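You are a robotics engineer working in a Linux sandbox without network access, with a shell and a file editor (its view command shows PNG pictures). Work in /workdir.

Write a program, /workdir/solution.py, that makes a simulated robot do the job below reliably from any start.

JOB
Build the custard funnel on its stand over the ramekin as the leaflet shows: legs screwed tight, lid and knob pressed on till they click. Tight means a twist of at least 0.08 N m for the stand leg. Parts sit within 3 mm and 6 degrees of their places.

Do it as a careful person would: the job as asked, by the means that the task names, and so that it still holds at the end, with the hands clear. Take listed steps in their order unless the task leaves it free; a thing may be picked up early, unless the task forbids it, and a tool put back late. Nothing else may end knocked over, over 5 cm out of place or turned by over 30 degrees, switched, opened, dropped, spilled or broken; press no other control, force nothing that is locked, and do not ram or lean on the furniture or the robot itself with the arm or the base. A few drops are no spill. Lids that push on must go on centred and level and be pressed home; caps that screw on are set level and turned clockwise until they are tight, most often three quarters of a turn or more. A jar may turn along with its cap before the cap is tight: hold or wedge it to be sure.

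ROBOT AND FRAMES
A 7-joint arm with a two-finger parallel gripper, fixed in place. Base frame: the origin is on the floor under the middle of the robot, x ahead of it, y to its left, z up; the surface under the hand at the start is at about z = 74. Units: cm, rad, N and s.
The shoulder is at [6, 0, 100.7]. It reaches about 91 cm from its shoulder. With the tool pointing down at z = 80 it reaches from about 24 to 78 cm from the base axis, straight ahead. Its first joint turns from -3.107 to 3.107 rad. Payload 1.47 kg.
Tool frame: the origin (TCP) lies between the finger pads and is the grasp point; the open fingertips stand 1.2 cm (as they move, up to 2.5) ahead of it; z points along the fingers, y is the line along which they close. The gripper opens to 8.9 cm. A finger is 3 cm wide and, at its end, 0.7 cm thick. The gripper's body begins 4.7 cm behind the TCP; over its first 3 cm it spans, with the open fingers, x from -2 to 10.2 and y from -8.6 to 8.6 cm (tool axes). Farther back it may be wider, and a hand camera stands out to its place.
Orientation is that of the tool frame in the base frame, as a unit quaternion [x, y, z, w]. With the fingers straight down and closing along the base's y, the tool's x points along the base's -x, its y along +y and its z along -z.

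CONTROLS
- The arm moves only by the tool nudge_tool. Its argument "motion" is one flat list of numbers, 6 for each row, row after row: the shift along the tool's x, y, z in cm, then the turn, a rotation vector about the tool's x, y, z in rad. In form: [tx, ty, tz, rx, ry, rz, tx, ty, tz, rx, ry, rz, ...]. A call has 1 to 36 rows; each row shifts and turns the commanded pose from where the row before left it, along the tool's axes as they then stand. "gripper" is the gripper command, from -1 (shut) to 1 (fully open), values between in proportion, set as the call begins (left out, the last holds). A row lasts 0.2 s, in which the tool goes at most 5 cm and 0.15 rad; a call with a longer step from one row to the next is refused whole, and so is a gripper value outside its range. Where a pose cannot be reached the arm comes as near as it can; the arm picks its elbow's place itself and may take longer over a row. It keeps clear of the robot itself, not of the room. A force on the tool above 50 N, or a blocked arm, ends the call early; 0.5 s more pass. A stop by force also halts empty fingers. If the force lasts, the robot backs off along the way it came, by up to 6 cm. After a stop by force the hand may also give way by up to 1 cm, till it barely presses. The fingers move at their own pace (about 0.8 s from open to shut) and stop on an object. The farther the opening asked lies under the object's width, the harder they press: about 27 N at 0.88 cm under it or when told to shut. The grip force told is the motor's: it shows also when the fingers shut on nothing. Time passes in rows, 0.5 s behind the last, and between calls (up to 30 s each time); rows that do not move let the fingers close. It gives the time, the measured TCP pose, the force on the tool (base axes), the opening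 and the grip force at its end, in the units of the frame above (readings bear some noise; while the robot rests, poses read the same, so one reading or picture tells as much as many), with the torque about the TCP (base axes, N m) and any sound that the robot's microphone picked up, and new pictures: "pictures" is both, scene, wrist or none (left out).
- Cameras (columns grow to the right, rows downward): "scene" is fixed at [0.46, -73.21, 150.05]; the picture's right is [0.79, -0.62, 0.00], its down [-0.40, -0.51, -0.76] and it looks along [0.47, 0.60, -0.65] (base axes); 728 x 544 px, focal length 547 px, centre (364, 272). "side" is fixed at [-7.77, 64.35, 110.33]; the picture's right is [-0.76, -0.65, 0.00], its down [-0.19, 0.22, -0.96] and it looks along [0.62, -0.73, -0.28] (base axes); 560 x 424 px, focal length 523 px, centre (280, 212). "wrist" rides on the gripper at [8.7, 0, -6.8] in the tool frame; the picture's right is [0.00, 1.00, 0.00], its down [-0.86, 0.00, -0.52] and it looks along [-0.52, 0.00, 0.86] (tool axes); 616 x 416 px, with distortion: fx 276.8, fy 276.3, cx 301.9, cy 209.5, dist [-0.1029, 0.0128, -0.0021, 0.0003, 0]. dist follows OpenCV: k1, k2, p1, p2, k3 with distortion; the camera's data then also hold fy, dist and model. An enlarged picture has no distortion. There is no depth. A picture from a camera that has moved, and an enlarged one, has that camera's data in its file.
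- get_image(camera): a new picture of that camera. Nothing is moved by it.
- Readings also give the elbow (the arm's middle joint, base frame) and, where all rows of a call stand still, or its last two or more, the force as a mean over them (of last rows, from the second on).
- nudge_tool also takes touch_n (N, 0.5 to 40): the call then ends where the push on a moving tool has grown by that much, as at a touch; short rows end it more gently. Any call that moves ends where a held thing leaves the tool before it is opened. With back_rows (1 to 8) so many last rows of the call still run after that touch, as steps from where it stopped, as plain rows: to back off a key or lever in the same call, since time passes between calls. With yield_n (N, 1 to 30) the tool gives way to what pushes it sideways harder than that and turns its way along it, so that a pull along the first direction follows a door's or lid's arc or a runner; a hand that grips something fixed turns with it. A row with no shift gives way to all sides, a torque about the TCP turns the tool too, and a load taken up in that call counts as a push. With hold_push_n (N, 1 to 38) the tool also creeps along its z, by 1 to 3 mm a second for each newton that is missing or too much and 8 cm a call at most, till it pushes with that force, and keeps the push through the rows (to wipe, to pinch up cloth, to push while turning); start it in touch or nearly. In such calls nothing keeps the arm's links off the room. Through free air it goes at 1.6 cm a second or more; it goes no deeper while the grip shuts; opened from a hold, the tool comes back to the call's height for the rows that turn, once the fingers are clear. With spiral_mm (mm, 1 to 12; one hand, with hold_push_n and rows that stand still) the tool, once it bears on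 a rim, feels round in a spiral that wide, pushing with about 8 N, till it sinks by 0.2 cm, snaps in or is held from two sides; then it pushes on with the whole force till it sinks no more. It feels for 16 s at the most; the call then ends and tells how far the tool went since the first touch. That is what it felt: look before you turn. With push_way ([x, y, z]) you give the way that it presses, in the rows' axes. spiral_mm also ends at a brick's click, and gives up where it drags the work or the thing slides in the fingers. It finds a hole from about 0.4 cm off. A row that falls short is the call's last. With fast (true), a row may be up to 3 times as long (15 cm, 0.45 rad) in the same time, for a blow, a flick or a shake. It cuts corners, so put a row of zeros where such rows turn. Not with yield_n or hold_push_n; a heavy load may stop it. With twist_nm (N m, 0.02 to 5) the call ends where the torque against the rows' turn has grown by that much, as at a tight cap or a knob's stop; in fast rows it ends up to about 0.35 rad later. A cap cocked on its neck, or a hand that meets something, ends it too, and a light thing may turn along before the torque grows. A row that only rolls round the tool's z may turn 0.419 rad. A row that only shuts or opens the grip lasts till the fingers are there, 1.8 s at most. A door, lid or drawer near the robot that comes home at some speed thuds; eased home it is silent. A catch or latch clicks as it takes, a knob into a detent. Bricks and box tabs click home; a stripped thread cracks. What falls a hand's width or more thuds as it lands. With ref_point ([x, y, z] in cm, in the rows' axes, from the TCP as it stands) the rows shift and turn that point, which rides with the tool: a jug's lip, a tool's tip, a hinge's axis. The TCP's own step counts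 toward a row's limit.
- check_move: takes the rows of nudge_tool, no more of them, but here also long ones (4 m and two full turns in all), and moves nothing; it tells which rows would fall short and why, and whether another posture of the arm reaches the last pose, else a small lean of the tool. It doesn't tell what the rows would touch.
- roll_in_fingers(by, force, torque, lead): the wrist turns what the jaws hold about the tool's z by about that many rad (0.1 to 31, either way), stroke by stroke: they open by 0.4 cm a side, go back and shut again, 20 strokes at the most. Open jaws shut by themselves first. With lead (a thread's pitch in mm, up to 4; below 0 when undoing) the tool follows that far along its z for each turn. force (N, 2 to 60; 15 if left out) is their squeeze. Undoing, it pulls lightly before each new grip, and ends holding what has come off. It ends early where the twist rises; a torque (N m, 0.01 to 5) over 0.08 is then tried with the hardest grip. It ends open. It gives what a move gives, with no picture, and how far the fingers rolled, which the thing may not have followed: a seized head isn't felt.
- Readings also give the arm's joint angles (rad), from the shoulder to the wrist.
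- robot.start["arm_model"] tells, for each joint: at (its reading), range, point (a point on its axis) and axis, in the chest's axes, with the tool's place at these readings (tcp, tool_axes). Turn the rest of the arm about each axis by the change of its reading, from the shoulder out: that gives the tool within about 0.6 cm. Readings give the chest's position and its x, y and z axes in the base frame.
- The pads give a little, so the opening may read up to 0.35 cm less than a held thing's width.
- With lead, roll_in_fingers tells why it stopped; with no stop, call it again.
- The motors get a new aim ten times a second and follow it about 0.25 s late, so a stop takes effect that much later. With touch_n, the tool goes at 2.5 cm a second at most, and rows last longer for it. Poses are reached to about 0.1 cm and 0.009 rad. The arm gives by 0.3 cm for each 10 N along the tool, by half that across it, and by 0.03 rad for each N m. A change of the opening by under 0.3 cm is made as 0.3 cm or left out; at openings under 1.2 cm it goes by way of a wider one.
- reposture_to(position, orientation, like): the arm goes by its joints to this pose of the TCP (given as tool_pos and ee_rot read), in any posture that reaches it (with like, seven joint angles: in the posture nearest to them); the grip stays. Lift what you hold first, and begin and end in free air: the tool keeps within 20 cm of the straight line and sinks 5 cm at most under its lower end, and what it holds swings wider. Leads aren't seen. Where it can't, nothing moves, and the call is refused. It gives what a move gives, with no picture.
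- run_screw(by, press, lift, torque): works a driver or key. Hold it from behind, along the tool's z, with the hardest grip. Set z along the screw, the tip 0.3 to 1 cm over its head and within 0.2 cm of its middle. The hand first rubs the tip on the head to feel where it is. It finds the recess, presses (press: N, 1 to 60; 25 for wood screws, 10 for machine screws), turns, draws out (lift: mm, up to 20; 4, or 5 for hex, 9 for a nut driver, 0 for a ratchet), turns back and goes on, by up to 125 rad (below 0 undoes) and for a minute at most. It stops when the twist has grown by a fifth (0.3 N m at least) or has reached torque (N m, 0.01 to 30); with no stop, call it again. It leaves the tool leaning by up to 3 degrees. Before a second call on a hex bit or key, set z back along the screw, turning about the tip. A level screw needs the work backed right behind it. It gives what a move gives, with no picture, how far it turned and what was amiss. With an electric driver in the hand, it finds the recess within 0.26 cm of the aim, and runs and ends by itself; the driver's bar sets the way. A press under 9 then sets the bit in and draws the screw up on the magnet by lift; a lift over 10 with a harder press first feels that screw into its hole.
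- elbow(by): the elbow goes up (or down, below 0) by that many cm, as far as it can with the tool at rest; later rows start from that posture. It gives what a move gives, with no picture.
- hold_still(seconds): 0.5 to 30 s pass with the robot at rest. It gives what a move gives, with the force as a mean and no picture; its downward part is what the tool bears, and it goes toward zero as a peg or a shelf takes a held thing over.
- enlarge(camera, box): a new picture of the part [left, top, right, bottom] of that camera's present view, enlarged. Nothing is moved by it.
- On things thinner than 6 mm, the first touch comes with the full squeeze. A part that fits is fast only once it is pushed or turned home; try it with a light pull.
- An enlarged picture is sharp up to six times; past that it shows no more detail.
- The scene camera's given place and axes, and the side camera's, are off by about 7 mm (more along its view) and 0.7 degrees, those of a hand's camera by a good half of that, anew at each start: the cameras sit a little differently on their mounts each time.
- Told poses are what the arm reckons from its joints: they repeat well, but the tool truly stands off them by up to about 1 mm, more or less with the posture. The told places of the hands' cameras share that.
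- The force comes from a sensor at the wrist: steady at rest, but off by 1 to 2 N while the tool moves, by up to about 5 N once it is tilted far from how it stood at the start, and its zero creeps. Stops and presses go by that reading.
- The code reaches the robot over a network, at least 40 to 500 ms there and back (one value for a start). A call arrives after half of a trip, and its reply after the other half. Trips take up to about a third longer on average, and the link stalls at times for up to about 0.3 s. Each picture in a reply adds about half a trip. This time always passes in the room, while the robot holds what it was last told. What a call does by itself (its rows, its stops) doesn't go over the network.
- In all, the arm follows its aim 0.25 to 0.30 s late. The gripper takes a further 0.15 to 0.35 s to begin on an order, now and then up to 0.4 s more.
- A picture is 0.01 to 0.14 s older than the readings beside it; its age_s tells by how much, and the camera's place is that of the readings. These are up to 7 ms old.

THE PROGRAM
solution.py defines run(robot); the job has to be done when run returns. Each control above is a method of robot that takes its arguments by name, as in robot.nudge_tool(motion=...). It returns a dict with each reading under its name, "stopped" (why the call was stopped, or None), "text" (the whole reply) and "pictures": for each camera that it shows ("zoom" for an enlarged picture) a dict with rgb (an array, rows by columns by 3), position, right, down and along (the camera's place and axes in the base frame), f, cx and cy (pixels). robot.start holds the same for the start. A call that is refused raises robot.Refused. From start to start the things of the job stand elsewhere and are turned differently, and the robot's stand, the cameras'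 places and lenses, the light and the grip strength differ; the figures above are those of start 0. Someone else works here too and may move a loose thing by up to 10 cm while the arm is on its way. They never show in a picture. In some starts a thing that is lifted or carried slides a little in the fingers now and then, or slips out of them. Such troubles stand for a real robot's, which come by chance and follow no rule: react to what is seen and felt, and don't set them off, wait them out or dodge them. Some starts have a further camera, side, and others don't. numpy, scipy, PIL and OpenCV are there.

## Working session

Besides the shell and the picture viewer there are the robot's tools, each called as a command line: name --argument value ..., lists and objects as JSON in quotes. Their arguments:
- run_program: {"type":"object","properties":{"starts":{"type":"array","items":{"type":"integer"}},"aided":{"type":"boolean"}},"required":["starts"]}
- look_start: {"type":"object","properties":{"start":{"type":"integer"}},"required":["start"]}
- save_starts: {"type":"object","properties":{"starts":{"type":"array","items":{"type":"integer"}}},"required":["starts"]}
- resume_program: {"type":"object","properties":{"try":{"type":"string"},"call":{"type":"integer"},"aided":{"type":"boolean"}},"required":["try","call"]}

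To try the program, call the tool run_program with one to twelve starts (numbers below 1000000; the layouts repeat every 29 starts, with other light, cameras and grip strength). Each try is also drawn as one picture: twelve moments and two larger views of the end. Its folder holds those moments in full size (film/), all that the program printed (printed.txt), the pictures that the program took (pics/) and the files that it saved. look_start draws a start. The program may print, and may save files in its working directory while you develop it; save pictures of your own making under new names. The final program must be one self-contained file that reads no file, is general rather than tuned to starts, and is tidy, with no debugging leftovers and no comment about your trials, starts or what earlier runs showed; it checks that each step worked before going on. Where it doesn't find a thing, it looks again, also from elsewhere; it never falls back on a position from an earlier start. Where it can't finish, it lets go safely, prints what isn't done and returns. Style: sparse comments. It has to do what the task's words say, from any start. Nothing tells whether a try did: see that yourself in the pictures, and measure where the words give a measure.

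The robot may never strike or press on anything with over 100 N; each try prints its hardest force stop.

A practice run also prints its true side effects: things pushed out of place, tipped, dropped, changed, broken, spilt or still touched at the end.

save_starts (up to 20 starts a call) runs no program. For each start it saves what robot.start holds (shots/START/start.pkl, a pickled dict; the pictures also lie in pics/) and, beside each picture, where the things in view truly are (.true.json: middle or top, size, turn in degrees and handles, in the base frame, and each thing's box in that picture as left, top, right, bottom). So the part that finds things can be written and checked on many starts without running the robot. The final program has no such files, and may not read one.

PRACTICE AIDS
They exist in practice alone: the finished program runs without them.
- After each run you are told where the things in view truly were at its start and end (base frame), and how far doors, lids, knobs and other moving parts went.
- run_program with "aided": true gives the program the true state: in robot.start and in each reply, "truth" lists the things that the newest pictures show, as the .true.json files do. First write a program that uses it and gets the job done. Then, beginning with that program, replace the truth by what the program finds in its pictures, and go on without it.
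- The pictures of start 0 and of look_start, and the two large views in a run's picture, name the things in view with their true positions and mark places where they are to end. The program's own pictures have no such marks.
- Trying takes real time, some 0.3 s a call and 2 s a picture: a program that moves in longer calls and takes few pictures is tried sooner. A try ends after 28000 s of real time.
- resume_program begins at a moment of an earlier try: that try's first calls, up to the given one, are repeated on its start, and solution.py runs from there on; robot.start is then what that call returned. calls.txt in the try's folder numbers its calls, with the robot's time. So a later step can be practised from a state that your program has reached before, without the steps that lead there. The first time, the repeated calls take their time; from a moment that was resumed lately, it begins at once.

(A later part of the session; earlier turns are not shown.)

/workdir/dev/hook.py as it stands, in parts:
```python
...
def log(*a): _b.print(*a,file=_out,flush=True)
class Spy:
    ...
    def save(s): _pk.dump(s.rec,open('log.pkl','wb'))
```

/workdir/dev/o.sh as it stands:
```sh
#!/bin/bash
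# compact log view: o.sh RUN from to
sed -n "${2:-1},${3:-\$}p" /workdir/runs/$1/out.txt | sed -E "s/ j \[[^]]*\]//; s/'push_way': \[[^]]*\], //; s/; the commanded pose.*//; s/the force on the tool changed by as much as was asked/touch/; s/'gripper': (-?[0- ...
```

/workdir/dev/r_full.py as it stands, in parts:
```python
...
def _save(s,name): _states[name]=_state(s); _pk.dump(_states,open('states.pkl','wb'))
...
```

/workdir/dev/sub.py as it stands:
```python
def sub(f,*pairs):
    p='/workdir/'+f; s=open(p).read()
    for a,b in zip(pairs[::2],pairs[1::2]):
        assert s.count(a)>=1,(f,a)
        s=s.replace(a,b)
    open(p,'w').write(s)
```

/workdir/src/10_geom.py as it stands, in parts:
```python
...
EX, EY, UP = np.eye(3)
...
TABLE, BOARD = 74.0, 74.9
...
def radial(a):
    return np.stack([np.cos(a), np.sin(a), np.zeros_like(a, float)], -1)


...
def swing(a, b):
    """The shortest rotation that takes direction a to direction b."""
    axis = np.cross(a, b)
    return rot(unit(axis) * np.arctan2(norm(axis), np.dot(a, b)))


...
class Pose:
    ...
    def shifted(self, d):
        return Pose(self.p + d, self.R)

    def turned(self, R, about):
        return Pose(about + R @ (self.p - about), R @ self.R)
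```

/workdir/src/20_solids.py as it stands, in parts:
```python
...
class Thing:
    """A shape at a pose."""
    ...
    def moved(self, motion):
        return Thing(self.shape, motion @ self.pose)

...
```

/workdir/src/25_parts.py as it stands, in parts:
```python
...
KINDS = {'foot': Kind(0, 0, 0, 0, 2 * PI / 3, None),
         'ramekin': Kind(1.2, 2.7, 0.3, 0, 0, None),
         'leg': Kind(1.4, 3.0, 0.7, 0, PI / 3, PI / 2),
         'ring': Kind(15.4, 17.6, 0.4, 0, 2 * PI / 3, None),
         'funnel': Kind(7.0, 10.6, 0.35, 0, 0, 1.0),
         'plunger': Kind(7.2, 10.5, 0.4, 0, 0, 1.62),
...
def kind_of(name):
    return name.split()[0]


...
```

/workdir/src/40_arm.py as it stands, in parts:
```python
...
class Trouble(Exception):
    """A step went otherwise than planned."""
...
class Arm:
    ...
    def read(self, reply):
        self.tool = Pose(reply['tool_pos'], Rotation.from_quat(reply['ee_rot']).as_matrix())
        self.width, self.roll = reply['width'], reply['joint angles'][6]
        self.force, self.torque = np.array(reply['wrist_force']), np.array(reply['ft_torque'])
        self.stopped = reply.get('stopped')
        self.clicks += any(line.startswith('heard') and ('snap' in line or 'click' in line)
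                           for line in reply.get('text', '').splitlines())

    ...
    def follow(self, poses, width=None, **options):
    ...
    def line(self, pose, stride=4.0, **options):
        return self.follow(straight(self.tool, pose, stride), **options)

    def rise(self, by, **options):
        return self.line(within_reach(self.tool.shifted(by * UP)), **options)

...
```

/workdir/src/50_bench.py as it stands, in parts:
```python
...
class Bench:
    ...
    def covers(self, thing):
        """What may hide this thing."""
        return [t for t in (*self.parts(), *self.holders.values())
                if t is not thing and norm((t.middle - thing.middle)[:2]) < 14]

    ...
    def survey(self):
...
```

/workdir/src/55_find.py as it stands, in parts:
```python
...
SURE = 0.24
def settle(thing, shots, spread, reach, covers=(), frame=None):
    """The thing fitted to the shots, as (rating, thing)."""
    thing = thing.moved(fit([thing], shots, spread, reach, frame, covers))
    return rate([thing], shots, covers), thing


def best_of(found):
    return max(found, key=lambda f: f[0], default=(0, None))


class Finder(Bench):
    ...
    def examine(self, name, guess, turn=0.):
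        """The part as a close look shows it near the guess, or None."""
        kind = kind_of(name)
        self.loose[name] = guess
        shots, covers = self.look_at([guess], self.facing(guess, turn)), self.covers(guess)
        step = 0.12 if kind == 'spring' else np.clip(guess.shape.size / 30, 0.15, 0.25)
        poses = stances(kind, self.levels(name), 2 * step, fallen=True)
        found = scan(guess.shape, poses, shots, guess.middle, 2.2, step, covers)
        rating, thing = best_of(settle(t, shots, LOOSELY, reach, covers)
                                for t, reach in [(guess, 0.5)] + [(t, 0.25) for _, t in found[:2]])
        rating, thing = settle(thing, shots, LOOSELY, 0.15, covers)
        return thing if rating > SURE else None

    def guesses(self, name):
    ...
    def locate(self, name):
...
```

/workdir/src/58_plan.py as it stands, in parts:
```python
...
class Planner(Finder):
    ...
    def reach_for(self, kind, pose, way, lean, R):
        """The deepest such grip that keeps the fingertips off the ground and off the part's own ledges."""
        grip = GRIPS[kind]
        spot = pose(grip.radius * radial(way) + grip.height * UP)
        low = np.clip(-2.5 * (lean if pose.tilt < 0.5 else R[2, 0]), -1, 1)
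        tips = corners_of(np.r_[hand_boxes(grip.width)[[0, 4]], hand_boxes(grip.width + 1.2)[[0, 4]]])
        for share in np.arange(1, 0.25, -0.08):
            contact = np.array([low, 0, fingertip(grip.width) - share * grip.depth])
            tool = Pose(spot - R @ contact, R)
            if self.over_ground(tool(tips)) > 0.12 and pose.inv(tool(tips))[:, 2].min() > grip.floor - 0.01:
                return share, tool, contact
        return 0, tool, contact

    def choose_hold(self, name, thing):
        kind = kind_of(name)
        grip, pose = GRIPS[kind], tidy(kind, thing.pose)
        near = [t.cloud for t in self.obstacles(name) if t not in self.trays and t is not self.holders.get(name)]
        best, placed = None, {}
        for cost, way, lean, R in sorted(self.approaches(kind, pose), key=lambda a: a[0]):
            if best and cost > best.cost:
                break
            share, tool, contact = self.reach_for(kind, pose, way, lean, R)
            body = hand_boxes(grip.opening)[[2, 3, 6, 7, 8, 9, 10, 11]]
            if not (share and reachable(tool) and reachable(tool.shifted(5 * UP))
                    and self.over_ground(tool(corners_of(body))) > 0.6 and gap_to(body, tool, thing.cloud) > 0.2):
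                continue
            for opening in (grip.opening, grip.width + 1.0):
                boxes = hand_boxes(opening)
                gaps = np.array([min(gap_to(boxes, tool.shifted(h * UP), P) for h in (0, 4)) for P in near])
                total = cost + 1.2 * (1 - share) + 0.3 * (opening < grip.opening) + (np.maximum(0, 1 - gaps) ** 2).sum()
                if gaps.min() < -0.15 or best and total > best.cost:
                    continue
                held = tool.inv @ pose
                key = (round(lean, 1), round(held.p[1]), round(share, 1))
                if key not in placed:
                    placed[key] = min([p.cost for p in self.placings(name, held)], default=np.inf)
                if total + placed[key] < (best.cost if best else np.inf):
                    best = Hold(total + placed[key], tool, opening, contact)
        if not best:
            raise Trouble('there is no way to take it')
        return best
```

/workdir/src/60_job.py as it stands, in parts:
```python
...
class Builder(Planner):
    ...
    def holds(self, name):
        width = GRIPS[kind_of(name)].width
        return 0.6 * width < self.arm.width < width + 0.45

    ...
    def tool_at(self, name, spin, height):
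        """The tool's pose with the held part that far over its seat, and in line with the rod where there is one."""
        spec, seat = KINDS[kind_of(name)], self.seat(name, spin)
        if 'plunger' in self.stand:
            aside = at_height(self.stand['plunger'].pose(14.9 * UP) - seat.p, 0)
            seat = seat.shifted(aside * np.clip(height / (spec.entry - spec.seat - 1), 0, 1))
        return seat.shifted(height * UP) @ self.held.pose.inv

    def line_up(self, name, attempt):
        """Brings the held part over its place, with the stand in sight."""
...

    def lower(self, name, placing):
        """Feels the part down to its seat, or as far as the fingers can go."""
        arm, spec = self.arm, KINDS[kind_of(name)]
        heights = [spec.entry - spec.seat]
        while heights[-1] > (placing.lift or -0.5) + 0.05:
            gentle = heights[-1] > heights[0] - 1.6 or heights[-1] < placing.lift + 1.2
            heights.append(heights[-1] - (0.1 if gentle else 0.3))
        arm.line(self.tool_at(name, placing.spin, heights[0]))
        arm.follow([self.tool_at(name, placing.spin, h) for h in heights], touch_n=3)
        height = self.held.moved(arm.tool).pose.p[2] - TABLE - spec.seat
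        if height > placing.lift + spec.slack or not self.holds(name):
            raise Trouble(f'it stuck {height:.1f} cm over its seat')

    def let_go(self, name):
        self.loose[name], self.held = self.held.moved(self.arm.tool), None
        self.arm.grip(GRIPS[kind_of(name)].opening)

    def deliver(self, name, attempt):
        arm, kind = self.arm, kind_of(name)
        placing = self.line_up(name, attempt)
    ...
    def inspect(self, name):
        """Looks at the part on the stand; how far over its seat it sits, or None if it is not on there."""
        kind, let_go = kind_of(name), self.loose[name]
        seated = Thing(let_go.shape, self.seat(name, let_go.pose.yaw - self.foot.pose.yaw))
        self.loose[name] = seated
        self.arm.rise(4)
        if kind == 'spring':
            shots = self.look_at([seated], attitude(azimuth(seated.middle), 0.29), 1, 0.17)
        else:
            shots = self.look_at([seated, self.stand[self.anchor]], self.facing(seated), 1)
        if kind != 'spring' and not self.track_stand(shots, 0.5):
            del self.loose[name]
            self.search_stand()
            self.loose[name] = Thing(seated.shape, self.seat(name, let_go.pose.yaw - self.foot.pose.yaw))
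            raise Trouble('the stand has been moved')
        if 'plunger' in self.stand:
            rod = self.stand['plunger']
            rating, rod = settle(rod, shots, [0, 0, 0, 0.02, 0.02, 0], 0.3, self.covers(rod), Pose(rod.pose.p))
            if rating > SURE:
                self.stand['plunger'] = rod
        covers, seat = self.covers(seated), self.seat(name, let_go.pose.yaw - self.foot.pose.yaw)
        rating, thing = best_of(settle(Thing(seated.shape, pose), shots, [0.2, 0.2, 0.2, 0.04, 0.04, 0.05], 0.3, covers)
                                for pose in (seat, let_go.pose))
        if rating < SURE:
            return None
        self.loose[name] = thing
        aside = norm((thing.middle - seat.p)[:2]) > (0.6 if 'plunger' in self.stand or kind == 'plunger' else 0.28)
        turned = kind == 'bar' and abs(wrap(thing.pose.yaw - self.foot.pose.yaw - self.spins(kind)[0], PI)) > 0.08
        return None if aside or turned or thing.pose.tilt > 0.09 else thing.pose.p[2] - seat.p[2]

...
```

```bash
cd /workdir; W=330 dev/o.sh 017_start0 | awk '/^noise/,/== mount spring/' | grep -v " n1 \[\|cpu 0.[01]$" | grep -v "n[2-9] \[\|n1[0-9] \[" | head -60;  dev/o.sh 017_start0 | awk '/== mount spring/,0' | grep "settle\|!!\|==\|stopped\|inspect\|choose" | grep -v " 0\.0[0-9] \[" | cut -c1-170
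```

```text
noise [[0.04 -0.03 -0.01 0.02 -0.03 0.01]
 [-0.08 0.02 -0.01 0.02 -0.01 0.03]
 [0.04 -0.01 -0.02 -0.05 0.04 -0.05]
 [0. -0.04 -0.01 0.02 -0.01 0.01]
 [-0.06 0.05 0.03 0.02 -0.03 0.03]
 [0.05 0. -0.06 -0.05 0.04 -0.05]
 [0.07 -0.06 0.02 0.02 -0.01 0.03]
 [-0.06 0.07 -0.04 0.02 -0.01 0.03]
 [0.02 -0.02 0.09 0.02 -0.01 0.03]
 [-0.04 -0.02 -0.12 -0.05 0.04 -0.05]]
 #49 t723.6 n3 {'hold_push_n': 2} [47.74 -10.41 101.24] F [-0.2 0.3 -0.8] Mz -0.01 w 2.99 ['mean force: [-0.15, 0.43, -0.73]']
creep [0.04 -0.04 -0.22]
 #52 t727.4 n15 {'touch_n': 3} [47.91 -10.4 96.35] F [-0.4 0.8 0.4] Mz -0.02 w 2.99 ["stopped in row 8: touch
off [0.25, 0, 0] [0.21 0.04 4.07]
F [-0.3 0.8 2.8] T [-0.13 -0.04 -0.02] r [1.43 -4.64]
 #54 t734.4 n3 {'hold_push_n': 5, 'spiral_mm': 5, 'push_way': [0.0028156020775821447, 0.0056652235121784295, 0.999979988613521]} [47.59 -10.49 95.6] F [-0.4 0.5 -0.1] Mz -0.02 w 2.96 ['mean force: [-1.33, 1.2, 3.89]', 'the tool went since the first touch: [-0.33, -0.07, -0.72]', 'stopped in row 3: it sank and bears again, or is 
after [-0.1 -0.08 3.32]
 settle strainer 0.60 [47.79 -10.31 99.78] by [0.04 -0.03 0.05] err [-0.11 0.09 0.08] tilt 9.0/9
 #60 t741.1 n15 {'touch_n': 3} [48.06 -10.25 96.29] F [-0.4 1.2 0.1] Mz 0.01 w 2.96 ["stopped in row 7: touch
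off [0, 0.25, 0] [0.03 0.24 4.09]
F [0. 0.2 2.9] T [0.06 0.09 0.01] r [-3.1 2.07]
 #62 t752.3 n3 {'hold_push_n': 5, 'spiral_mm': 5, 'push_way': [0.16775858447442912, -0.009032077377796896, 0.985786730948118]} [48.05 -10.49 92.36] F [-0.5 1. 0.5] Mz -0.01 w 2.92 ['mean force: [-1.21, 1.14, 2.28]', 'the tool went since the first touch: [-0.04, -0.23, -3.91]', 'stopped in row 3: it sank and bears again, or is he
after [0.2 -0.16 0.15]
 settle strainer 0.64 [47.61 -10.23 99.63] by [-0.12 0.06 -0.] err [-0.09 0.07 0.03] tilt 0.2/0
 #68 t759.9 n15 {'touch_n': 3} [47.97 -10.69 96.26] F [-0.6 0.8 0.5] Mz -0.01 w 2.89 ["stopped in row 9: touch
off [-0.2, -0.2, 0] [-0.17 -0.18 4.05]
F [-0.6 0.4 2.6] T [-0.11 -0.05 -0.01] r [1.92 -4.23]
 #70 t770.1 n3 {'hold_push_n': 5, 'spiral_mm': 5, 'push_way': [0.16056163245699187, -0.018097935410265907, 0.9868598821092239]} [48. -10.39 92.31] F [-1.3 0.8 0.4] Mz 0.0 w 2.89 ['mean force: [-0.62, 0.59, 2.23]', 'the tool went since the first touch: [0.03, 0.29, -3.93]', 'stopped in row 3: it sank and bears again, or is held f
after [-0.14 0.35 0.12]
 settle strainer 0.63 [47.79 -10.34 99.66] by [0.02 -0.01 -0.] err [-0.11 0.06 0.06] tilt 1.1/1
 #76 t777.6 n15 {'touch_n': 3} [48.24 -10.92 96.26] F [-0.5 0.9 0.3] Mz 0.0 w 2.89 ["stopped in row 9: touch
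off [0.1, -0.4, 0] [0.17 -0.4 4.05]
F [-0.2 0. 1.8] T [-0.05 -0.04 0.01] r [2.22 -2.78]
 #78 t795.7 n3 {'hold_push_n': 5, 'spiral_mm': 5, 'push_way': [0.1555893397783235, 0.004895713701701304, 0.9878096928734279]} [48.13 -10.36 92.36] F [-1.2 0.2 0.9] Mz -0.01 w 2.86 ['mean force: [-0.59, 0.55, 3.36]', 'the tool went since the first touch: [-0.12, 0.58, -3.91]', 'stopped in row 3: it sank and bears again, or is hel
after [-0.09 0.33 0.18]
 settle strainer 0.62 [47.81 -10.21 99.7] by [0.01 0.02 -0.02] err [-0.09 0.09 -0.] tilt 0.4/0
== mount strainer call 81
 settle strainer 0.63 [47.77 -10.15 99.58] by [0.03 0.01 0.01] err [-0.13 0.05 -0.02] tilt 0.3/0
 > line_up strainer 0 [0.79 0.79 0. 0.] cpu 0.4
 #86 t810.7 n36 {'touch_n': 3} [48.11 -10.23 93.7] F [-0.4 0.6 -0.9] Mz 0.01 w 2.86 
 #87 t813.9 n17 {'touch_n': 3} [48.13 -10.22 92.34] F [-0.1 0.5 -0.5] Mz 0.01 w 2.86 ["stopped in row 13: touch
 #88 t815.1 n1 {g0.07} [48.13 -10.22 92.34] F [-0.2 0.5 -0.2] Mz 0.0 w 4.83 ['mean force: [-0.17, 0.48, -0.23]']
 #90 t818.6 n9 {g1.0} [45.57 -3.32 99.4] F [0. 0.6 -0.1] Mz -0.02 w 8.84 
 #92 t820.6 n6 {g1.0} [42.83 -15.98 100.8] F [-0.1 0.6 0.] Mz -0.02 w 8.84 
 settle plunger 0.39 [47.87 -10.25 88.71] by [0.16 -0.07 -0.] err [-0.03 0.05 0.11] tilt 1.6/1
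 settle strainer 0.44 [47.79 -10.2 90.09] by [0.07 0.06 0.13] err [-0.01 0.1 0.09] tilt 1.7/1
 settle strainer 0.43 [47.79 -10.2 90.09] by [0.06 -0.01 0.01] err [-0.01 0.1 0.09] tilt 1.8/1
 > inspect strainer 0.12707585010099365 cpu 0.5
 > mount strainer cpu 0.9
== mount spring call 93
== mount spring call 93
 settle spring 0.40 [51.91 -48.71 76.46] by [0.1 0.19 -0.02] err [0.01 0.09 -0.04] tilt 1.5/0
 settle spring 0.39 [51.93 -48.7 76.47] by [0. -0.04 -0.01] err [0.03 0.1 -0.03] tilt 0.7/0
 settle spring 0.39 [51.92 -48.7 76.47] by [0.01 0.01 0.01] err [0.02 0.1 -0.03] tilt 1.1/0
 > choose_hold spring cost 1.63 lean 0.02 head -0.16 open 3.0 contact [0. 0. 1.83] cpu 22.2
 settle spring 0.35 [51.93 -48.74 76.47] by [0.01 -0.04 -0.] err [0.03 0.06 -0.03] tilt 1.1/0
 settle spring 0.34 [48.15 -10.29 99.65] by [0.02 0.04 -0.01] err [-0.05 0.11 -0.05] tilt 0.6/0
 settle plunger 0.38 [47.8 -10.23 88.71] by [-0.08 0.02 0.] err [-0.1 0.07 0.11] tilt 1.0/1
 settle spring 0.35 [47.85 -10.37 89.7] by [0.12 -0.11 0.] err [-0.05 0.03 0.1] tilt 1.6/1
 settle spring 0.24 [47.92 -10.23 91.82] by [0.05 0. -0.29] err [0.02 0.17 2.22] tilt 2.9/1
 > inspect spring 0.004181642656334361 cpu 0.5
== mount collar call 115
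 settle collar 0.60 [56.82 -40.42 76.18] by [0.13 0.09 0.08] err [0.02 0.08 0.08] tilt 0.2/0
 settle collar 0.60 [56.82 -40.42 76.18] by [-0.02 -0.06 0.08] err [0.02 0.08 0.08] tilt 0.3/0
 settle collar 0.61 [56.82 -40.42 76.18] by [0. -0. 0.] err [0.02 0.08 0.08] tilt 0.3/0
 > choose_hold collar cost 1.17 lean 0.01 head -0.05 open 3.4 contact [0. 0. 1.99] cpu 6.9
 settle collar 0.55 [56.8 -40.38 76.18] by [-0.02 0.04 -0.] err [0. 0.12 0.08] tilt 0.3/0
 settle collar 0.53 [47.79 -10.15 98.18] by [-0.03 0.08 -0.03] err [-0.11 0.15 -0.02] tilt 0.4/1
 settle plunger 0.31 [47.81 -10.3 88.71] by [0.03 -0.07 -0.] err [-0.09 0.1 0.11] tilt 1.5/1
 settle collar 0.54 [47.89 -10.31 91.67] by [0.18 -0.06 -0.03] err [-0.01 0.09 0.07] tilt 2.0/1
 settle collar 0.20 [47.9 -10.35 92.51] by [0.03 -0.03 -0.23] err [0. 0.05 0.91] tilt 2.5/1
 > inspect collar -0.02489738620568005 cpu 0.4
== mount lid call 136
 settle lid 0.72 [44.3 -53.77 76.15] by [0.22 0.3 0.05] err [0. 0.03 0.05] tilt 10.2/11
 settle lid 0.70 [44.3 -53.77 76.15] by [-0.03 0.05 0.05] err [0. 0.03 0.05] tilt 10.3/11
 settle lid 0.71 [44.3 -53.77 76.15] by [-0. -0. 0.] err [0. 0.03 0.05] tilt 10.3/11
 > choose_hold lid cost 0.57 lean 0.18 head 0.16 open 4.4 contact [0. 0. 1.82] cpu 0.8
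 settle lid 0.69 [44.3 -53.7 76.14] by [-0. 0.07 -0.01] err [-0. 0.1 0.04] tilt 10.3/11
 settle lid 0.62 [48.16 -10.36 98.58] by [0.05 0.07 -0.02] err [-0.04 0.14 0.08] tilt 0.8/1
 #151 t964.3 n36 {'touch_n': 3} [47.69 -10.23 95.35] F [0.3 0.5 -0.1] Mz 0.0 w 2.58 ["stopped in row 36: touch
 #152 t969.4 n28 {'touch_n': 25} [47.75 -10.26 95.12] F [0. 0.5 0.6] Mz -0.01 w 2.58 ['heard: snap', "stopped in row 23: touch
 settle plunger 0.40 [47.76 -10.26 88.71] by [-0.07 0.09 0.] err [-0.04 0.04 0.11] tilt 0.7/0
 settle lid 0.61 [47.82 -10.24 92.78] by [0.09 0.06 0.08] err [0.02 0.06 0.08] tilt 0.2/0
 settle lid 0.61 [47.82 -10.24 92.78] by [-0.03 -0.04 0.13] err [0.02 0.06 0.08] tilt 0.1/0
 > inspect lid 0.08324696988350411 cpu 0.5
== mount bar call 158
 settle bar 0.60 [48.31 -38.46 76.31] by [0.11 0.04 0.11] err [0.01 0.04 0.11] tilt 1.4/0
 settle bar 0.60 [48.31 -38.46 76.32] by [0.11 0.03 0.12] err [0.01 0.04 0.12] tilt 1.5/0
 settle bar 0.61 [48.31 -38.47 76.32] by [-0. -0.01 0.] err [0.01 0.03 0.12] tilt 1.6/0
 > choose_hold bar cost 1.07 lean 0.03 head -0.83 open 3.6 contact [0. 0. 2.12] cpu 0.4
 settle bar 0.70 [48.33 -38.47 76.32] by [0.01 0. -0.] err [0.03 0.03 0.12] tilt 1.6/0
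 settle bar 0.66 [47.88 -10.28 98.37] by [0. 0.01 -0.04] err [-0.02 0.02 0.07] tilt 0.6/2
 settle plunger 0.35 [47.76 -10.24 88.71] by [-0. -0. 0.] err [-0.04 0.06 0.11] tilt 0.7/0
 settle bar 0.60 [47.79 -10.21 94.58] by [0.05 0.07 0.18] err [-0.01 0.09 0.18] tilt 1.5/0
 settle bar 0.60 [47.79 -10.21 94.59] by [-0.01 0.1 -0.06] err [-0.01 0.09 0.19] tilt 1.5/0
 > inspect bar 0.1860395307423488 cpu 0.5
== mount knob call 179
 settle knob 0.52 [41.12 -34.92 76.37] by [0.18 0.09 -0.03] err [0.02 0.08 -0.03] tilt 1.0/0
 settle knob 0.52 [41.12 -34.92 76.37] by [0.04 -0.06 -0.03] err [0.02 0.08 -0.03] tilt 0.9/0
 settle knob 0.51 [41.12 -34.92 76.36] by [-0. -0. -0.] err [0.02 0.08 -0.04] tilt 1.1/0
 > choose_hold knob cost 0.27 lean 0.02 head -0.02 open 4.4 contact [0. 0. 1.62] cpu 1.3
 settle knob 0.60 [41.07 -34.9 76.36] by [-0.05 0.02 -0.01] err [-0.03 0.1 -0.04] tilt 1.1/0
 settle knob 0.60 [47.79 -10.19 99.33] by [-0.05 0.08 -0.] err [-0.11 0.11 -0.07] tilt 1.1/1
 #194 t1045.1 n26 {'touch_n': 3} [47.94 -10.37 98.61] F [-0.2 0.7 0.5] Mz -0.02 w 2.69 ["stopped in row 24: touch
 #195 t1050.0 n28 {'touch_n': 25} [48.03 -10.33 98.46] F [-1.3 1.2 1.2] Mz -0.01 w 2.69 ['heard: snap', "stopped in row 22: touch
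 settle knob 0.55 [47.83 -10.25 96.36] by [0.1 0.03 -0.03] err [-0.07 0.05 -0.04] tilt 0.8/0
 settle knob 0.56 [47.83 -10.25 96.36] by [-0.03 -0.04 0.02] err [-0.07 0.05 -0.04] tilt 0.9/0
 > inspect knob -0.03126702169728901 cpu 0.4
```

```bash
cd /workdir && python3 - <<'EOF'
exec(open('dev/sub.py').read())
s=open('src/60_job.py').read()
a=s.index("    def lower("); b=s.index("    def let_go(")
s=s[:a]+'''    def lower(self, name, placing):
        """Feels the part down to its seat, or as far as the fingers can go; where it sticks, tries round about."""
        arm, spec = self.arm, KINDS[kind_of(name)]
        height, end = spec.entry - spec.seat, placing.lift or -0.5
        arm.line(self.tool_at(name, placing.spin, height))
        for k in range(13):
            aside = 0.1 * np.sqrt(k) * radial(2.4 * k)
            arm.follow([self.tool_at(name, placing.spin, h).shifted(aside)
                        for h in np.linspace(height, end, int((height - end) / 0.13) + 2)], touch_n=3)
            height = self.held.moved(arm.tool).pose.p[2] - TABLE - spec.seat
            if not self.holds(name):
                raise Trouble('it slipped out of the fingers')
            if height < placing.lift + spec.slack:
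                return
            height += 0.45
            arm.rise(0.45)
        raise Trouble('it does not go down')

'''+s[b:]
open('src/60_job.py','w').write(s)
sub('src/60_job.py','''        if 'plunger' in self.stand:
            rod = self.stand['plunger']
            rating, rod = settle(rod, shots, [0, 0, 0, 0.02, 0.02, 0], 0.3, self.covers(rod), Pose(rod.pose.p))
            if rating > SURE:
                self.stand['plunger'] = rod
''','''        for other, spread in (('funnel', [0.1, 0.1, 0, 0, 0, 0]), ('plunger', [0.05, 0.05, 0, 0.02, 0.02, 0])):
            if other in self.stand:
                thing = self.stand[other]
                rating, thing = settle(thing, shots, spread, 0.25, self.covers(thing), Pose(thing.pose.p))
                if rating > SURE:
                    self.stand[other] = thing
''','''        rating, thing = best_of(settle(Thing(seated.shape, pose), shots, [0.2, 0.2, 0.2, 0.04, 0.04, 0.05], 0.3, covers)
                                for pose in (seat, let_go.pose))
''','''        home, high = (settle(Thing(seated.shape, pose), shots, [0.2, 0.2, 0.2, 0.04, 0.04, 0.05], 0.3, covers)
                      for pose in (seat, let_go.pose))
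        rating, thing = high if high[0] > home[0] + 0.1 else home
''')
sub('src/55_find.py','''        return thing if rating > SURE else None
''','''        if thing.pose.tilt < 0.045:
            thing = Thing(thing.shape, thing.pose.turned(swing(thing.pose.axis, UP), thing.middle))
        return thing if rating > SURE else None
''')
sub('src/58_plan.py','''            if best and cost > best.cost:
''','''            if best and cost + min(placed.values()) - 0.2 > best.cost:
''','''        low = np.clip(-2.5 * (lean if pose.tilt < 0.5 else R[2, 0]), -1, 1)
''','''        low = np.clip(-2.5 * lean, -1, 1) if pose.tilt < 0.5 else np.clip(-2.5 * R[2, 0], -1.2, 1.2)
''','np.arange(1, 0.25, -0.08)','np.arange(1, 0.2, -0.07)')
EOF
cat > dev/x2.py <<'EOF'
def run(robot):
    global _spy
    _spy=Spy(robot,0); b=Builder(_spy); arm=b.arm
    try:
        b.survey()
        for name in ('spring','knob'):
            if b.loose[name].pose.tilt>0.5 or name=='spring':
                t=b.locate(name); log('AXIS',t.pose.axis,t.middle); _save(b,name)
    except Abort: pass
    except Exception: log(_tb.format_exc())
    _spy.save()
EOF
python3 build.py dev/hook.py dev/r_full.py dev/x2.py
```

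```text
1580 lines
```

run_program --starts '[3,8]' --aided true

```text
start 3: the program ran to its end; ended at 67 s after 27 calls; force stops 0; side effects: none; picture: runs/018_start3/film.png
truly, at the start (base frame, cm): stand foot middle [39.6, -4.5, 75.1], turned -90.0 degrees; orange ramekin middle [32.6, 12.5, 77.3], turned 161.0 degrees; stand ring middle [43.1, 28.1, 76.3], turned -89.0 degrees; steel funnel middle [50.0, 13.0, 80.8], turned -89.0 degrees; plunger middle [57.1, -20.9, 82.4], turned -92.0 degrees; strainer disc middle [32.8, -25.3, 76.6], turned -163.0 degrees; coil spring middle [62.5, -42.6, 74.6], turned -92.0 degrees; spring collar middle [56.6, -33.9, 76.1], turned -92.0 degrees; finger bar middle [48.2, -31.5, 76.2], turned -92.0 degrees; stand leg middle [57.1, 33.5, 82.7], turned -89.0 degrees; stand leg middle [57.2, 27.5, 82.7], turned -89.0 degrees; stand leg middle [57.3, 21.5, 82.7], turned -89.0 degrees; funnel lid middle [51.3, -42.8, 76.1], turned 175.0 degrees; plunger knob middle [64.8, -40.1, 75.5], turned -178.0 degrees; funnel stand board middle [45.8, 21.7, 76.7], turned -89.0 degrees
truly, at the end (base frame, cm): stand foot middle [39.6, -4.5, 75.1], turned -90.0 degrees; orange ramekin middle [32.6, 12.5, 77.3], turned 161.0 degrees; stand ring middle [43.1, 28.1, 76.3], turned -89.0 degrees; steel funnel middle [50.0, 13.0, 80.8], turned -89.0 degrees; plunger middle [57.1, -20.9, 82.4], turned -92.0 degrees; strainer disc middle [32.8, -25.3, 76.6], turned -163.0 degrees; coil spring middle [62.5, -42.6, 74.6], turned -92.0 degrees; spring collar middle [56.6, -33.9, 76.1], turned -92.0 degrees; finger bar middle [48.2, -31.5, 76.2], turned -92.0 degrees; stand leg middle [57.1, 33.5, 82.7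], turned -89.0 degrees; stand leg middle [57.2, 27.5, 82.7], turned -89.0 degrees; stand leg middle [57.3, 21.5, 82.7], turned -89.0 degrees; funnel lid middle [51.3, -42.8, 76.1], turned 175.0 degrees; plunger knob middle [64.8, -40.1, 75.5], turned -178.0 degrees; funnel valve board middle [45.2, -31.4, 75.6], turned -92.0 degrees; cap nut middle [45.3, -43.5, 41.8], turned -90.0 degrees

start 8: the program ran to its end; ended at 81 s after 31 calls; force stops 0; side effects: none; picture: runs/018_start8/film.png
truly, at the start (base frame, cm): stand foot middle [48.7, -10.7, 75.1], turned -112.0 degrees; orange ramekin middle [33.3, 9.7, 77.3], turned 35.0 degrees; stand ring middle [42.6, 24.9, 76.3], turned -91.0 degrees; steel funnel middle [48.7, 9.4, 80.8], turned -91.0 degrees; plunger middle [57.2, -30.0, 82.4], turned -93.0 degrees; strainer disc middle [32.9, -30.7, 76.6], turned 159.0 degrees; coil spring middle [51.1, -53.0, 76.5], turned -158.0 degrees; spring collar middle [56.5, -43.0, 76.1], turned -93.0 degrees; finger bar middle [48.1, -40.6, 76.2], turned -93.0 degrees; stand leg middle [56.7, 29.5, 82.7], turned -91.0 degrees; stand leg middle [56.6, 23.6, 82.7], turned -91.0 degrees; stand leg middle [56.4, 17.6, 82.7], turned -91.0 degrees; funnel lid middle [31.1, -46.9, 76.1], turned -2.0 degrees; plunger knob middle [68.8, -48.2, 75.2], turned -80.0 degrees; funnel valve board middle [45.1, -40.5, 75.6], turned -93.0 degrees
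truly, at the end (base frame, cm): stand foot middle [48.7, -10.7, 75.1], turned -112.0 degrees; orange ramekin middle [33.3, 9.7, 77.3], turned 35.0 degrees; stand ring middle [42.6, 24.9, 76.3], turned -91.0 degrees; steel funnel middle [48.7, 9.4, 80.8], turned -91.0 degrees; plunger middle [57.2, -30.0, 82.4], turned -93.0 degrees; strainer disc middle [32.9, -30.7, 76.6], turned 159.0 degrees; coil spring middle [51.1, -53.0, 76.5], turned -158.0 degrees; spring collar middle [56.5, -43.0, 76.1], turned -93.0 degrees; finger bar middle [48.1, -40.6, 76.2], turned -93.0 degrees; stand leg middle [56.7, 29.5, 82.7], turned -91.0 degrees; stand leg middle [56.6, 23.6, 82.7], turned -91.0 degrees; stand leg middle [56.4, 17.6, 82.7], turned -91.0 degrees; funnel lid middle [31.1, -46.9, 76.1], turned -2.0 degrees; plunger knob middle [68.8, -48.2, 75.2], turned -80.0 degrees; funnel valve board middle [45.1, -40.5, 75.6], turned -93.0 degrees; funnel leaflet middle [78.4, -10.1, 87.3], turned -80.0 degrees
```

```bash
cd /workdir && ls && ls src dev runs | head -100 && wc -l src/* && cat runs/018_start3/out.txt | tail -40 && cat runs/018_start8/out.txt | tail -40
```

```text
build.py
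dev
pics
runs
shots
solution.py
src
start0
summ.py
dev:
aid1.py
base0.py
base1.py
cal0.py
fix0.pkl
fix1.pkl
fix5.pkl
fixA.pkl
hook.py
load.py
mont.py
o.sh
prof.py
prof2.py
r_full.py
r_survey.py
resume.py
sub.py
t_plan.py
t_scan.py
vis0.py
x1.py
x2.py

runs:
002_start0
003_start0
004_start0
005_start0
005_start1
005_start5
006_start0
007_start0
008_start0
009_start0
010_start0
011_start0
012_start12
012_start3
012_start8
012_start9
013_start19
013_start3
014_start0
015_start0
016_start0
017_start0
018_start3
018_start8

src:
10_geom.py
20_solids.py
25_parts.py
30_vision.py
35_search.py
40_arm.py
50_bench.py
55_find.py
58_plan.py
60_job.py
  101 src/10_geom.py
  207 src/20_solids.py
  124 src/25_parts.py
  172 src/30_vision.py
   61 src/35_search.py
  131 src/40_arm.py
  189 src/50_bench.py
  115 src/55_find.py
  120 src/58_plan.py
  257 src/60_job.py
 1477 total
  #2 t1.2 n2  [ 41.04  25.57 108.96] F [-0.1 -0.3 -0.2] Mz -0.01 w 8.87 j [-0.01  0.    1.44 -2.51] 
  #4 t8.0 n23  [ 47.33  22.45 108.96] F [-0.1  0.1 -0.1] Mz -0.01 w 8.87 j [ 0.19  0.11  0.85 -0.08] 
  #6 t10.2 n7  [ 52.8    3.73 109.09] F [-0.1 -0.4  0.1] Mz 0.01 w 8.87 j [ 0.02  0.01  0.85 -0.01] 
  #8 t12.5 n7  [ 50.6  -14.82 109.02] F [ 0.  -0.3 -0.2] Mz 0.0 w 8.87 j [-0.14 -0.07  0.84  0.05] 
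  #10 t14.7 n7  [ 40.74 -31.65 109.02] F [-0.6 -0.1 -0.2] Mz 0.02 w 8.87 j [-0.3  -0.18  0.84  0.13] 
   > sweep -0.12062366858010272  cpu 0.1
  #12 t20.8 n8  [ 34.99 -12.44 102.  ] F [-0.2 -0.3 -0.1] Mz 0.01 w 8.87 j [-0.18 -0.11  1.31 -0.18] 
  #14 t23.0 n7  [40.82  4.08 94.08] F [0.  0.  0.5] Mz -0.01 w 8.87 j [0.11 0.05 1.03 0.19] 
  #16 t27.6 n19  [41.93 -8.62 94.02] F [-0.1 -0.1 -0.3] Mz -0.01 w 8.87 j [-0.4  -0.14  1.02 -2.1 ] 
  #18 t29.6 n6  [ 30.55  -4.73 102.12] F [-0.1  0.   0.5] Mz -0.01 w 8.87 j [-0.23 -0.18  1.43 -1.97] 
  #20 t37.5 n35  [ 47.74  -3.58 101.97] F [-0.1 -0.2 -0.1] Mz 0.0 w 8.87 j [0.54 0.12 1.25 2.03] 
  #22 t39.7 n7  [33.14 -1.4  94.05] F [ 0.  -0.1  0.1] Mz 0.0 w 8.87 j [0.42 0.31 1.17 1.88] 
   > calibrate  cpu 1.0
   > survey fix [0.35 0.17 0.27] [-0.26  0.12  0.09] lid [ 51.32 -43.14  76.1 ] ramekin [32.68 12.74 77.3 ] strainer [ 32.61 -25.27  76.66] knob [ 64.78 -39.96  75.5 ] spring [ 62.66 -42.39  74.58] cpu 25.4
  #24 t64.5 n20 {'gripper': 1.0} [ 62.67 -35.28  82.45] F [ 0.1 -0.1 -0.3] Mz 0.0 w 8.87 j [ 0.27 -0.23  1.11  0.2 ] 
  #26 t66.4 n5 {'gripper': 1.0} [ 56.15 -44.31  82.65] F [-0.1  0.   0.1] Mz -0.01 w 8.87 j [ 0.28 -0.23  1.1   0.03] 
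     settle spring 0.19 [ 62.53 -42.5   74.38] by [-0.13 -0.11 -0.2 ] err [ 0.03  0.1  -0.22] tilt 99.9/90
     settle spring 0.38 [ 62.42 -42.47  74.58] by [0.   0.05 0.  ] err [-0.08  0.13 -0.02] tilt 91.7/90
     settle spring 0.24 [ 63.96 -42.51  74.53] by [-0.02  0.   -0.05] err [ 1.46  0.09 -0.07] tilt 90.9/90
     settle spring 0.37 [ 62.42 -42.47  74.59] by [ 0. -0.  0.] err [-0.08  0.13 -0.01] tilt 91.7/90
   > examine spring 0  cpu 1.1
AXIS [ 1.   -0.05 -0.03] [ 62.42 -42.47  74.59]
  #2 t1.9 n5  [ 31.7  -25.72 108.99] F [-0.2 -0.2  0.1] Mz -0.01 w 8.88 j [0.02 0.01 1.46 2.35] 
  #4 t8.1 n20  [ 35.46 -36.6  108.98] F [-0.2 -0.1  0.2] Mz 0.0 w 8.88 j [-0.37 -0.21  0.86  0.16] 
  #6 t10.3 n7  [ 47.95 -21.42 108.92] F [-0.2 -0.5 -0.1] Mz 0.04 w 8.88 j [-0.2  -0.12  0.85  0.09] 
  #8 t12.6 n7  [ 52.8   -3.29 109.02] F [-0.1 -0.2  0.4] Mz 0.0 w 8.88 j [-0.04 -0.02  0.84  0.01] 
  #10 t14.9 n7  [ 50.16  16.02 108.94] F [-0.2  0.2  0.4] Mz -0.02 w 8.88 j [ 0.14  0.07  0.84 -0.05] 
   > sweep -0.2721458905311873  cpu 0.1
  #12 t21.4 n12  [ 43.   -17.78 101.98] F [-0.2 -0.2  0. ] Mz -0.01 w 8.88 j [-0.25 -0.06  1.25 -0.17] 
  #14 t23.7 n7  [50.6  -1.94 94.05] F [-0.2 -0.4  0.2] Mz -0.01 w 8.88 j [-0.04 -0.    1.01  0.18] 
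  #16 t28.4 n19  [ 50.23 -14.65  94.02] F [-0.2  0.   0. ] Mz -0.01 w 8.88 j [-0.19  0.    1.02 -2.19] 
  #18 t30.5 n6  [ 39.3   -9.63 101.96] F [-0.1  0.   0.2] Mz -0.02 w 8.88 j [-0.14 -0.07  1.27 -2.09] 
  #20 t38.4 n35  [ 56.62 -10.31 102.01] F [-0.4  0.1  0.2] Mz -0.01 w 8.88 j [ 0.11 -0.01  1.28  2.14] 
  #22 t40.7 n7  [42.31 -6.44 93.91] F [-0.4  0.1  0. ] Mz 0.0 w 8.88 j [0.16 0.06 1.02 2.1 ] 
   > calibrate  cpu 1.1
   > survey fix [ 0.42 -0.08 -0.6 ] [ 0.13  0.72 -0.13] lid [ 30.82 -47.07  76.1 ] ramekin [33.19  9.89 77.3 ] strainer [ 32.64 -30.93  76.66] knob [ 68.74 -48.11  75.19] spring [ 51.05 -53.04  76.48] cpu 33.4
  #24 t74.1 n20 {'gripper': 1.0} [ 51.95 -46.34  83.43] F [0.  0.  0.3] Mz -0.01 w 8.88 j [-0.04  0.03  1.05  0.06] 
  #26 t76.0 n5 {'gripper': 1.0} [ 44.09 -52.83  83.11] F [-0.2 -0.2  0.2] Mz 0.0 w 8.88 j [-0.06  0.05  1.04 -0.11] 
     settle spring 0.35 [ 51.08 -53.03  76.35] by [ 0.03  0.01 -0.13] err [-0.02 -0.03 -0.15] tilt 2.8/0
     settle spring 0.36 [ 51.09 -53.02  76.47] by [ 0.03  0.02 -0.01] err [-0.01 -0.02 -0.03] tilt 1.7/0
     settle spring 0.04 [ 51.4  -51.52  74.44] by [-0.02 -0.04 -0.15] err [ 0.3   1.48 -2.06] tilt 97.0/0
     settle spring 0.37 [ 51.09 -53.02  76.48] by [0.01 0.   0.01] err [-0.01 -0.02 -0.02] tilt 1.3/0
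   > examine spring 0  cpu 1.2
AXIS [ 0. -0.  1.] [ 51.09 -53.02  76.48]
  #28 t79.3 n7 {'gripper': 1.0} [ 60.94 -49.53  82.65] F [-0.1 -0.3  0.4] Mz -0.01 w 8.88 j [ 0.03 -0.02  1.06 -0.07] 
  #30 t81.1 n5 {'gripper': 1.0} [ 67.77 -40.46  82.45] F [-0.1  0.1  0.3] Mz -0.02 w 8.88 j [ 0.02 -0.03  1.05  0.09] 
     settle knob 0.50 [ 68.79 -48.18  75.25] by [ 0.05 -0.07  0.06] err [-0.01  0.02  0.05] tilt 79.0/77
     settle knob 0.49 [ 68.79 -48.18  75.25] by [ 0.05 -0.07  0.07] err [-0.01  0.02  0.05] tilt 78.9/77
     settle knob 0.08 [ 69.92 -48.2   75.27] by [-0.33  0.06  0.08] err [1.12 0.   0.07] tilt 75.8/77
     settle knob 0.49 [ 68.79 -48.18  75.25] by [-0.  0.  0.] err [-0.01  0.02  0.05] tilt 78.8/77
   > examine knob 0  cpu 1.4
AXIS [-0.98  0.04  0.19] [ 68.79 -48.18  75.25]
```

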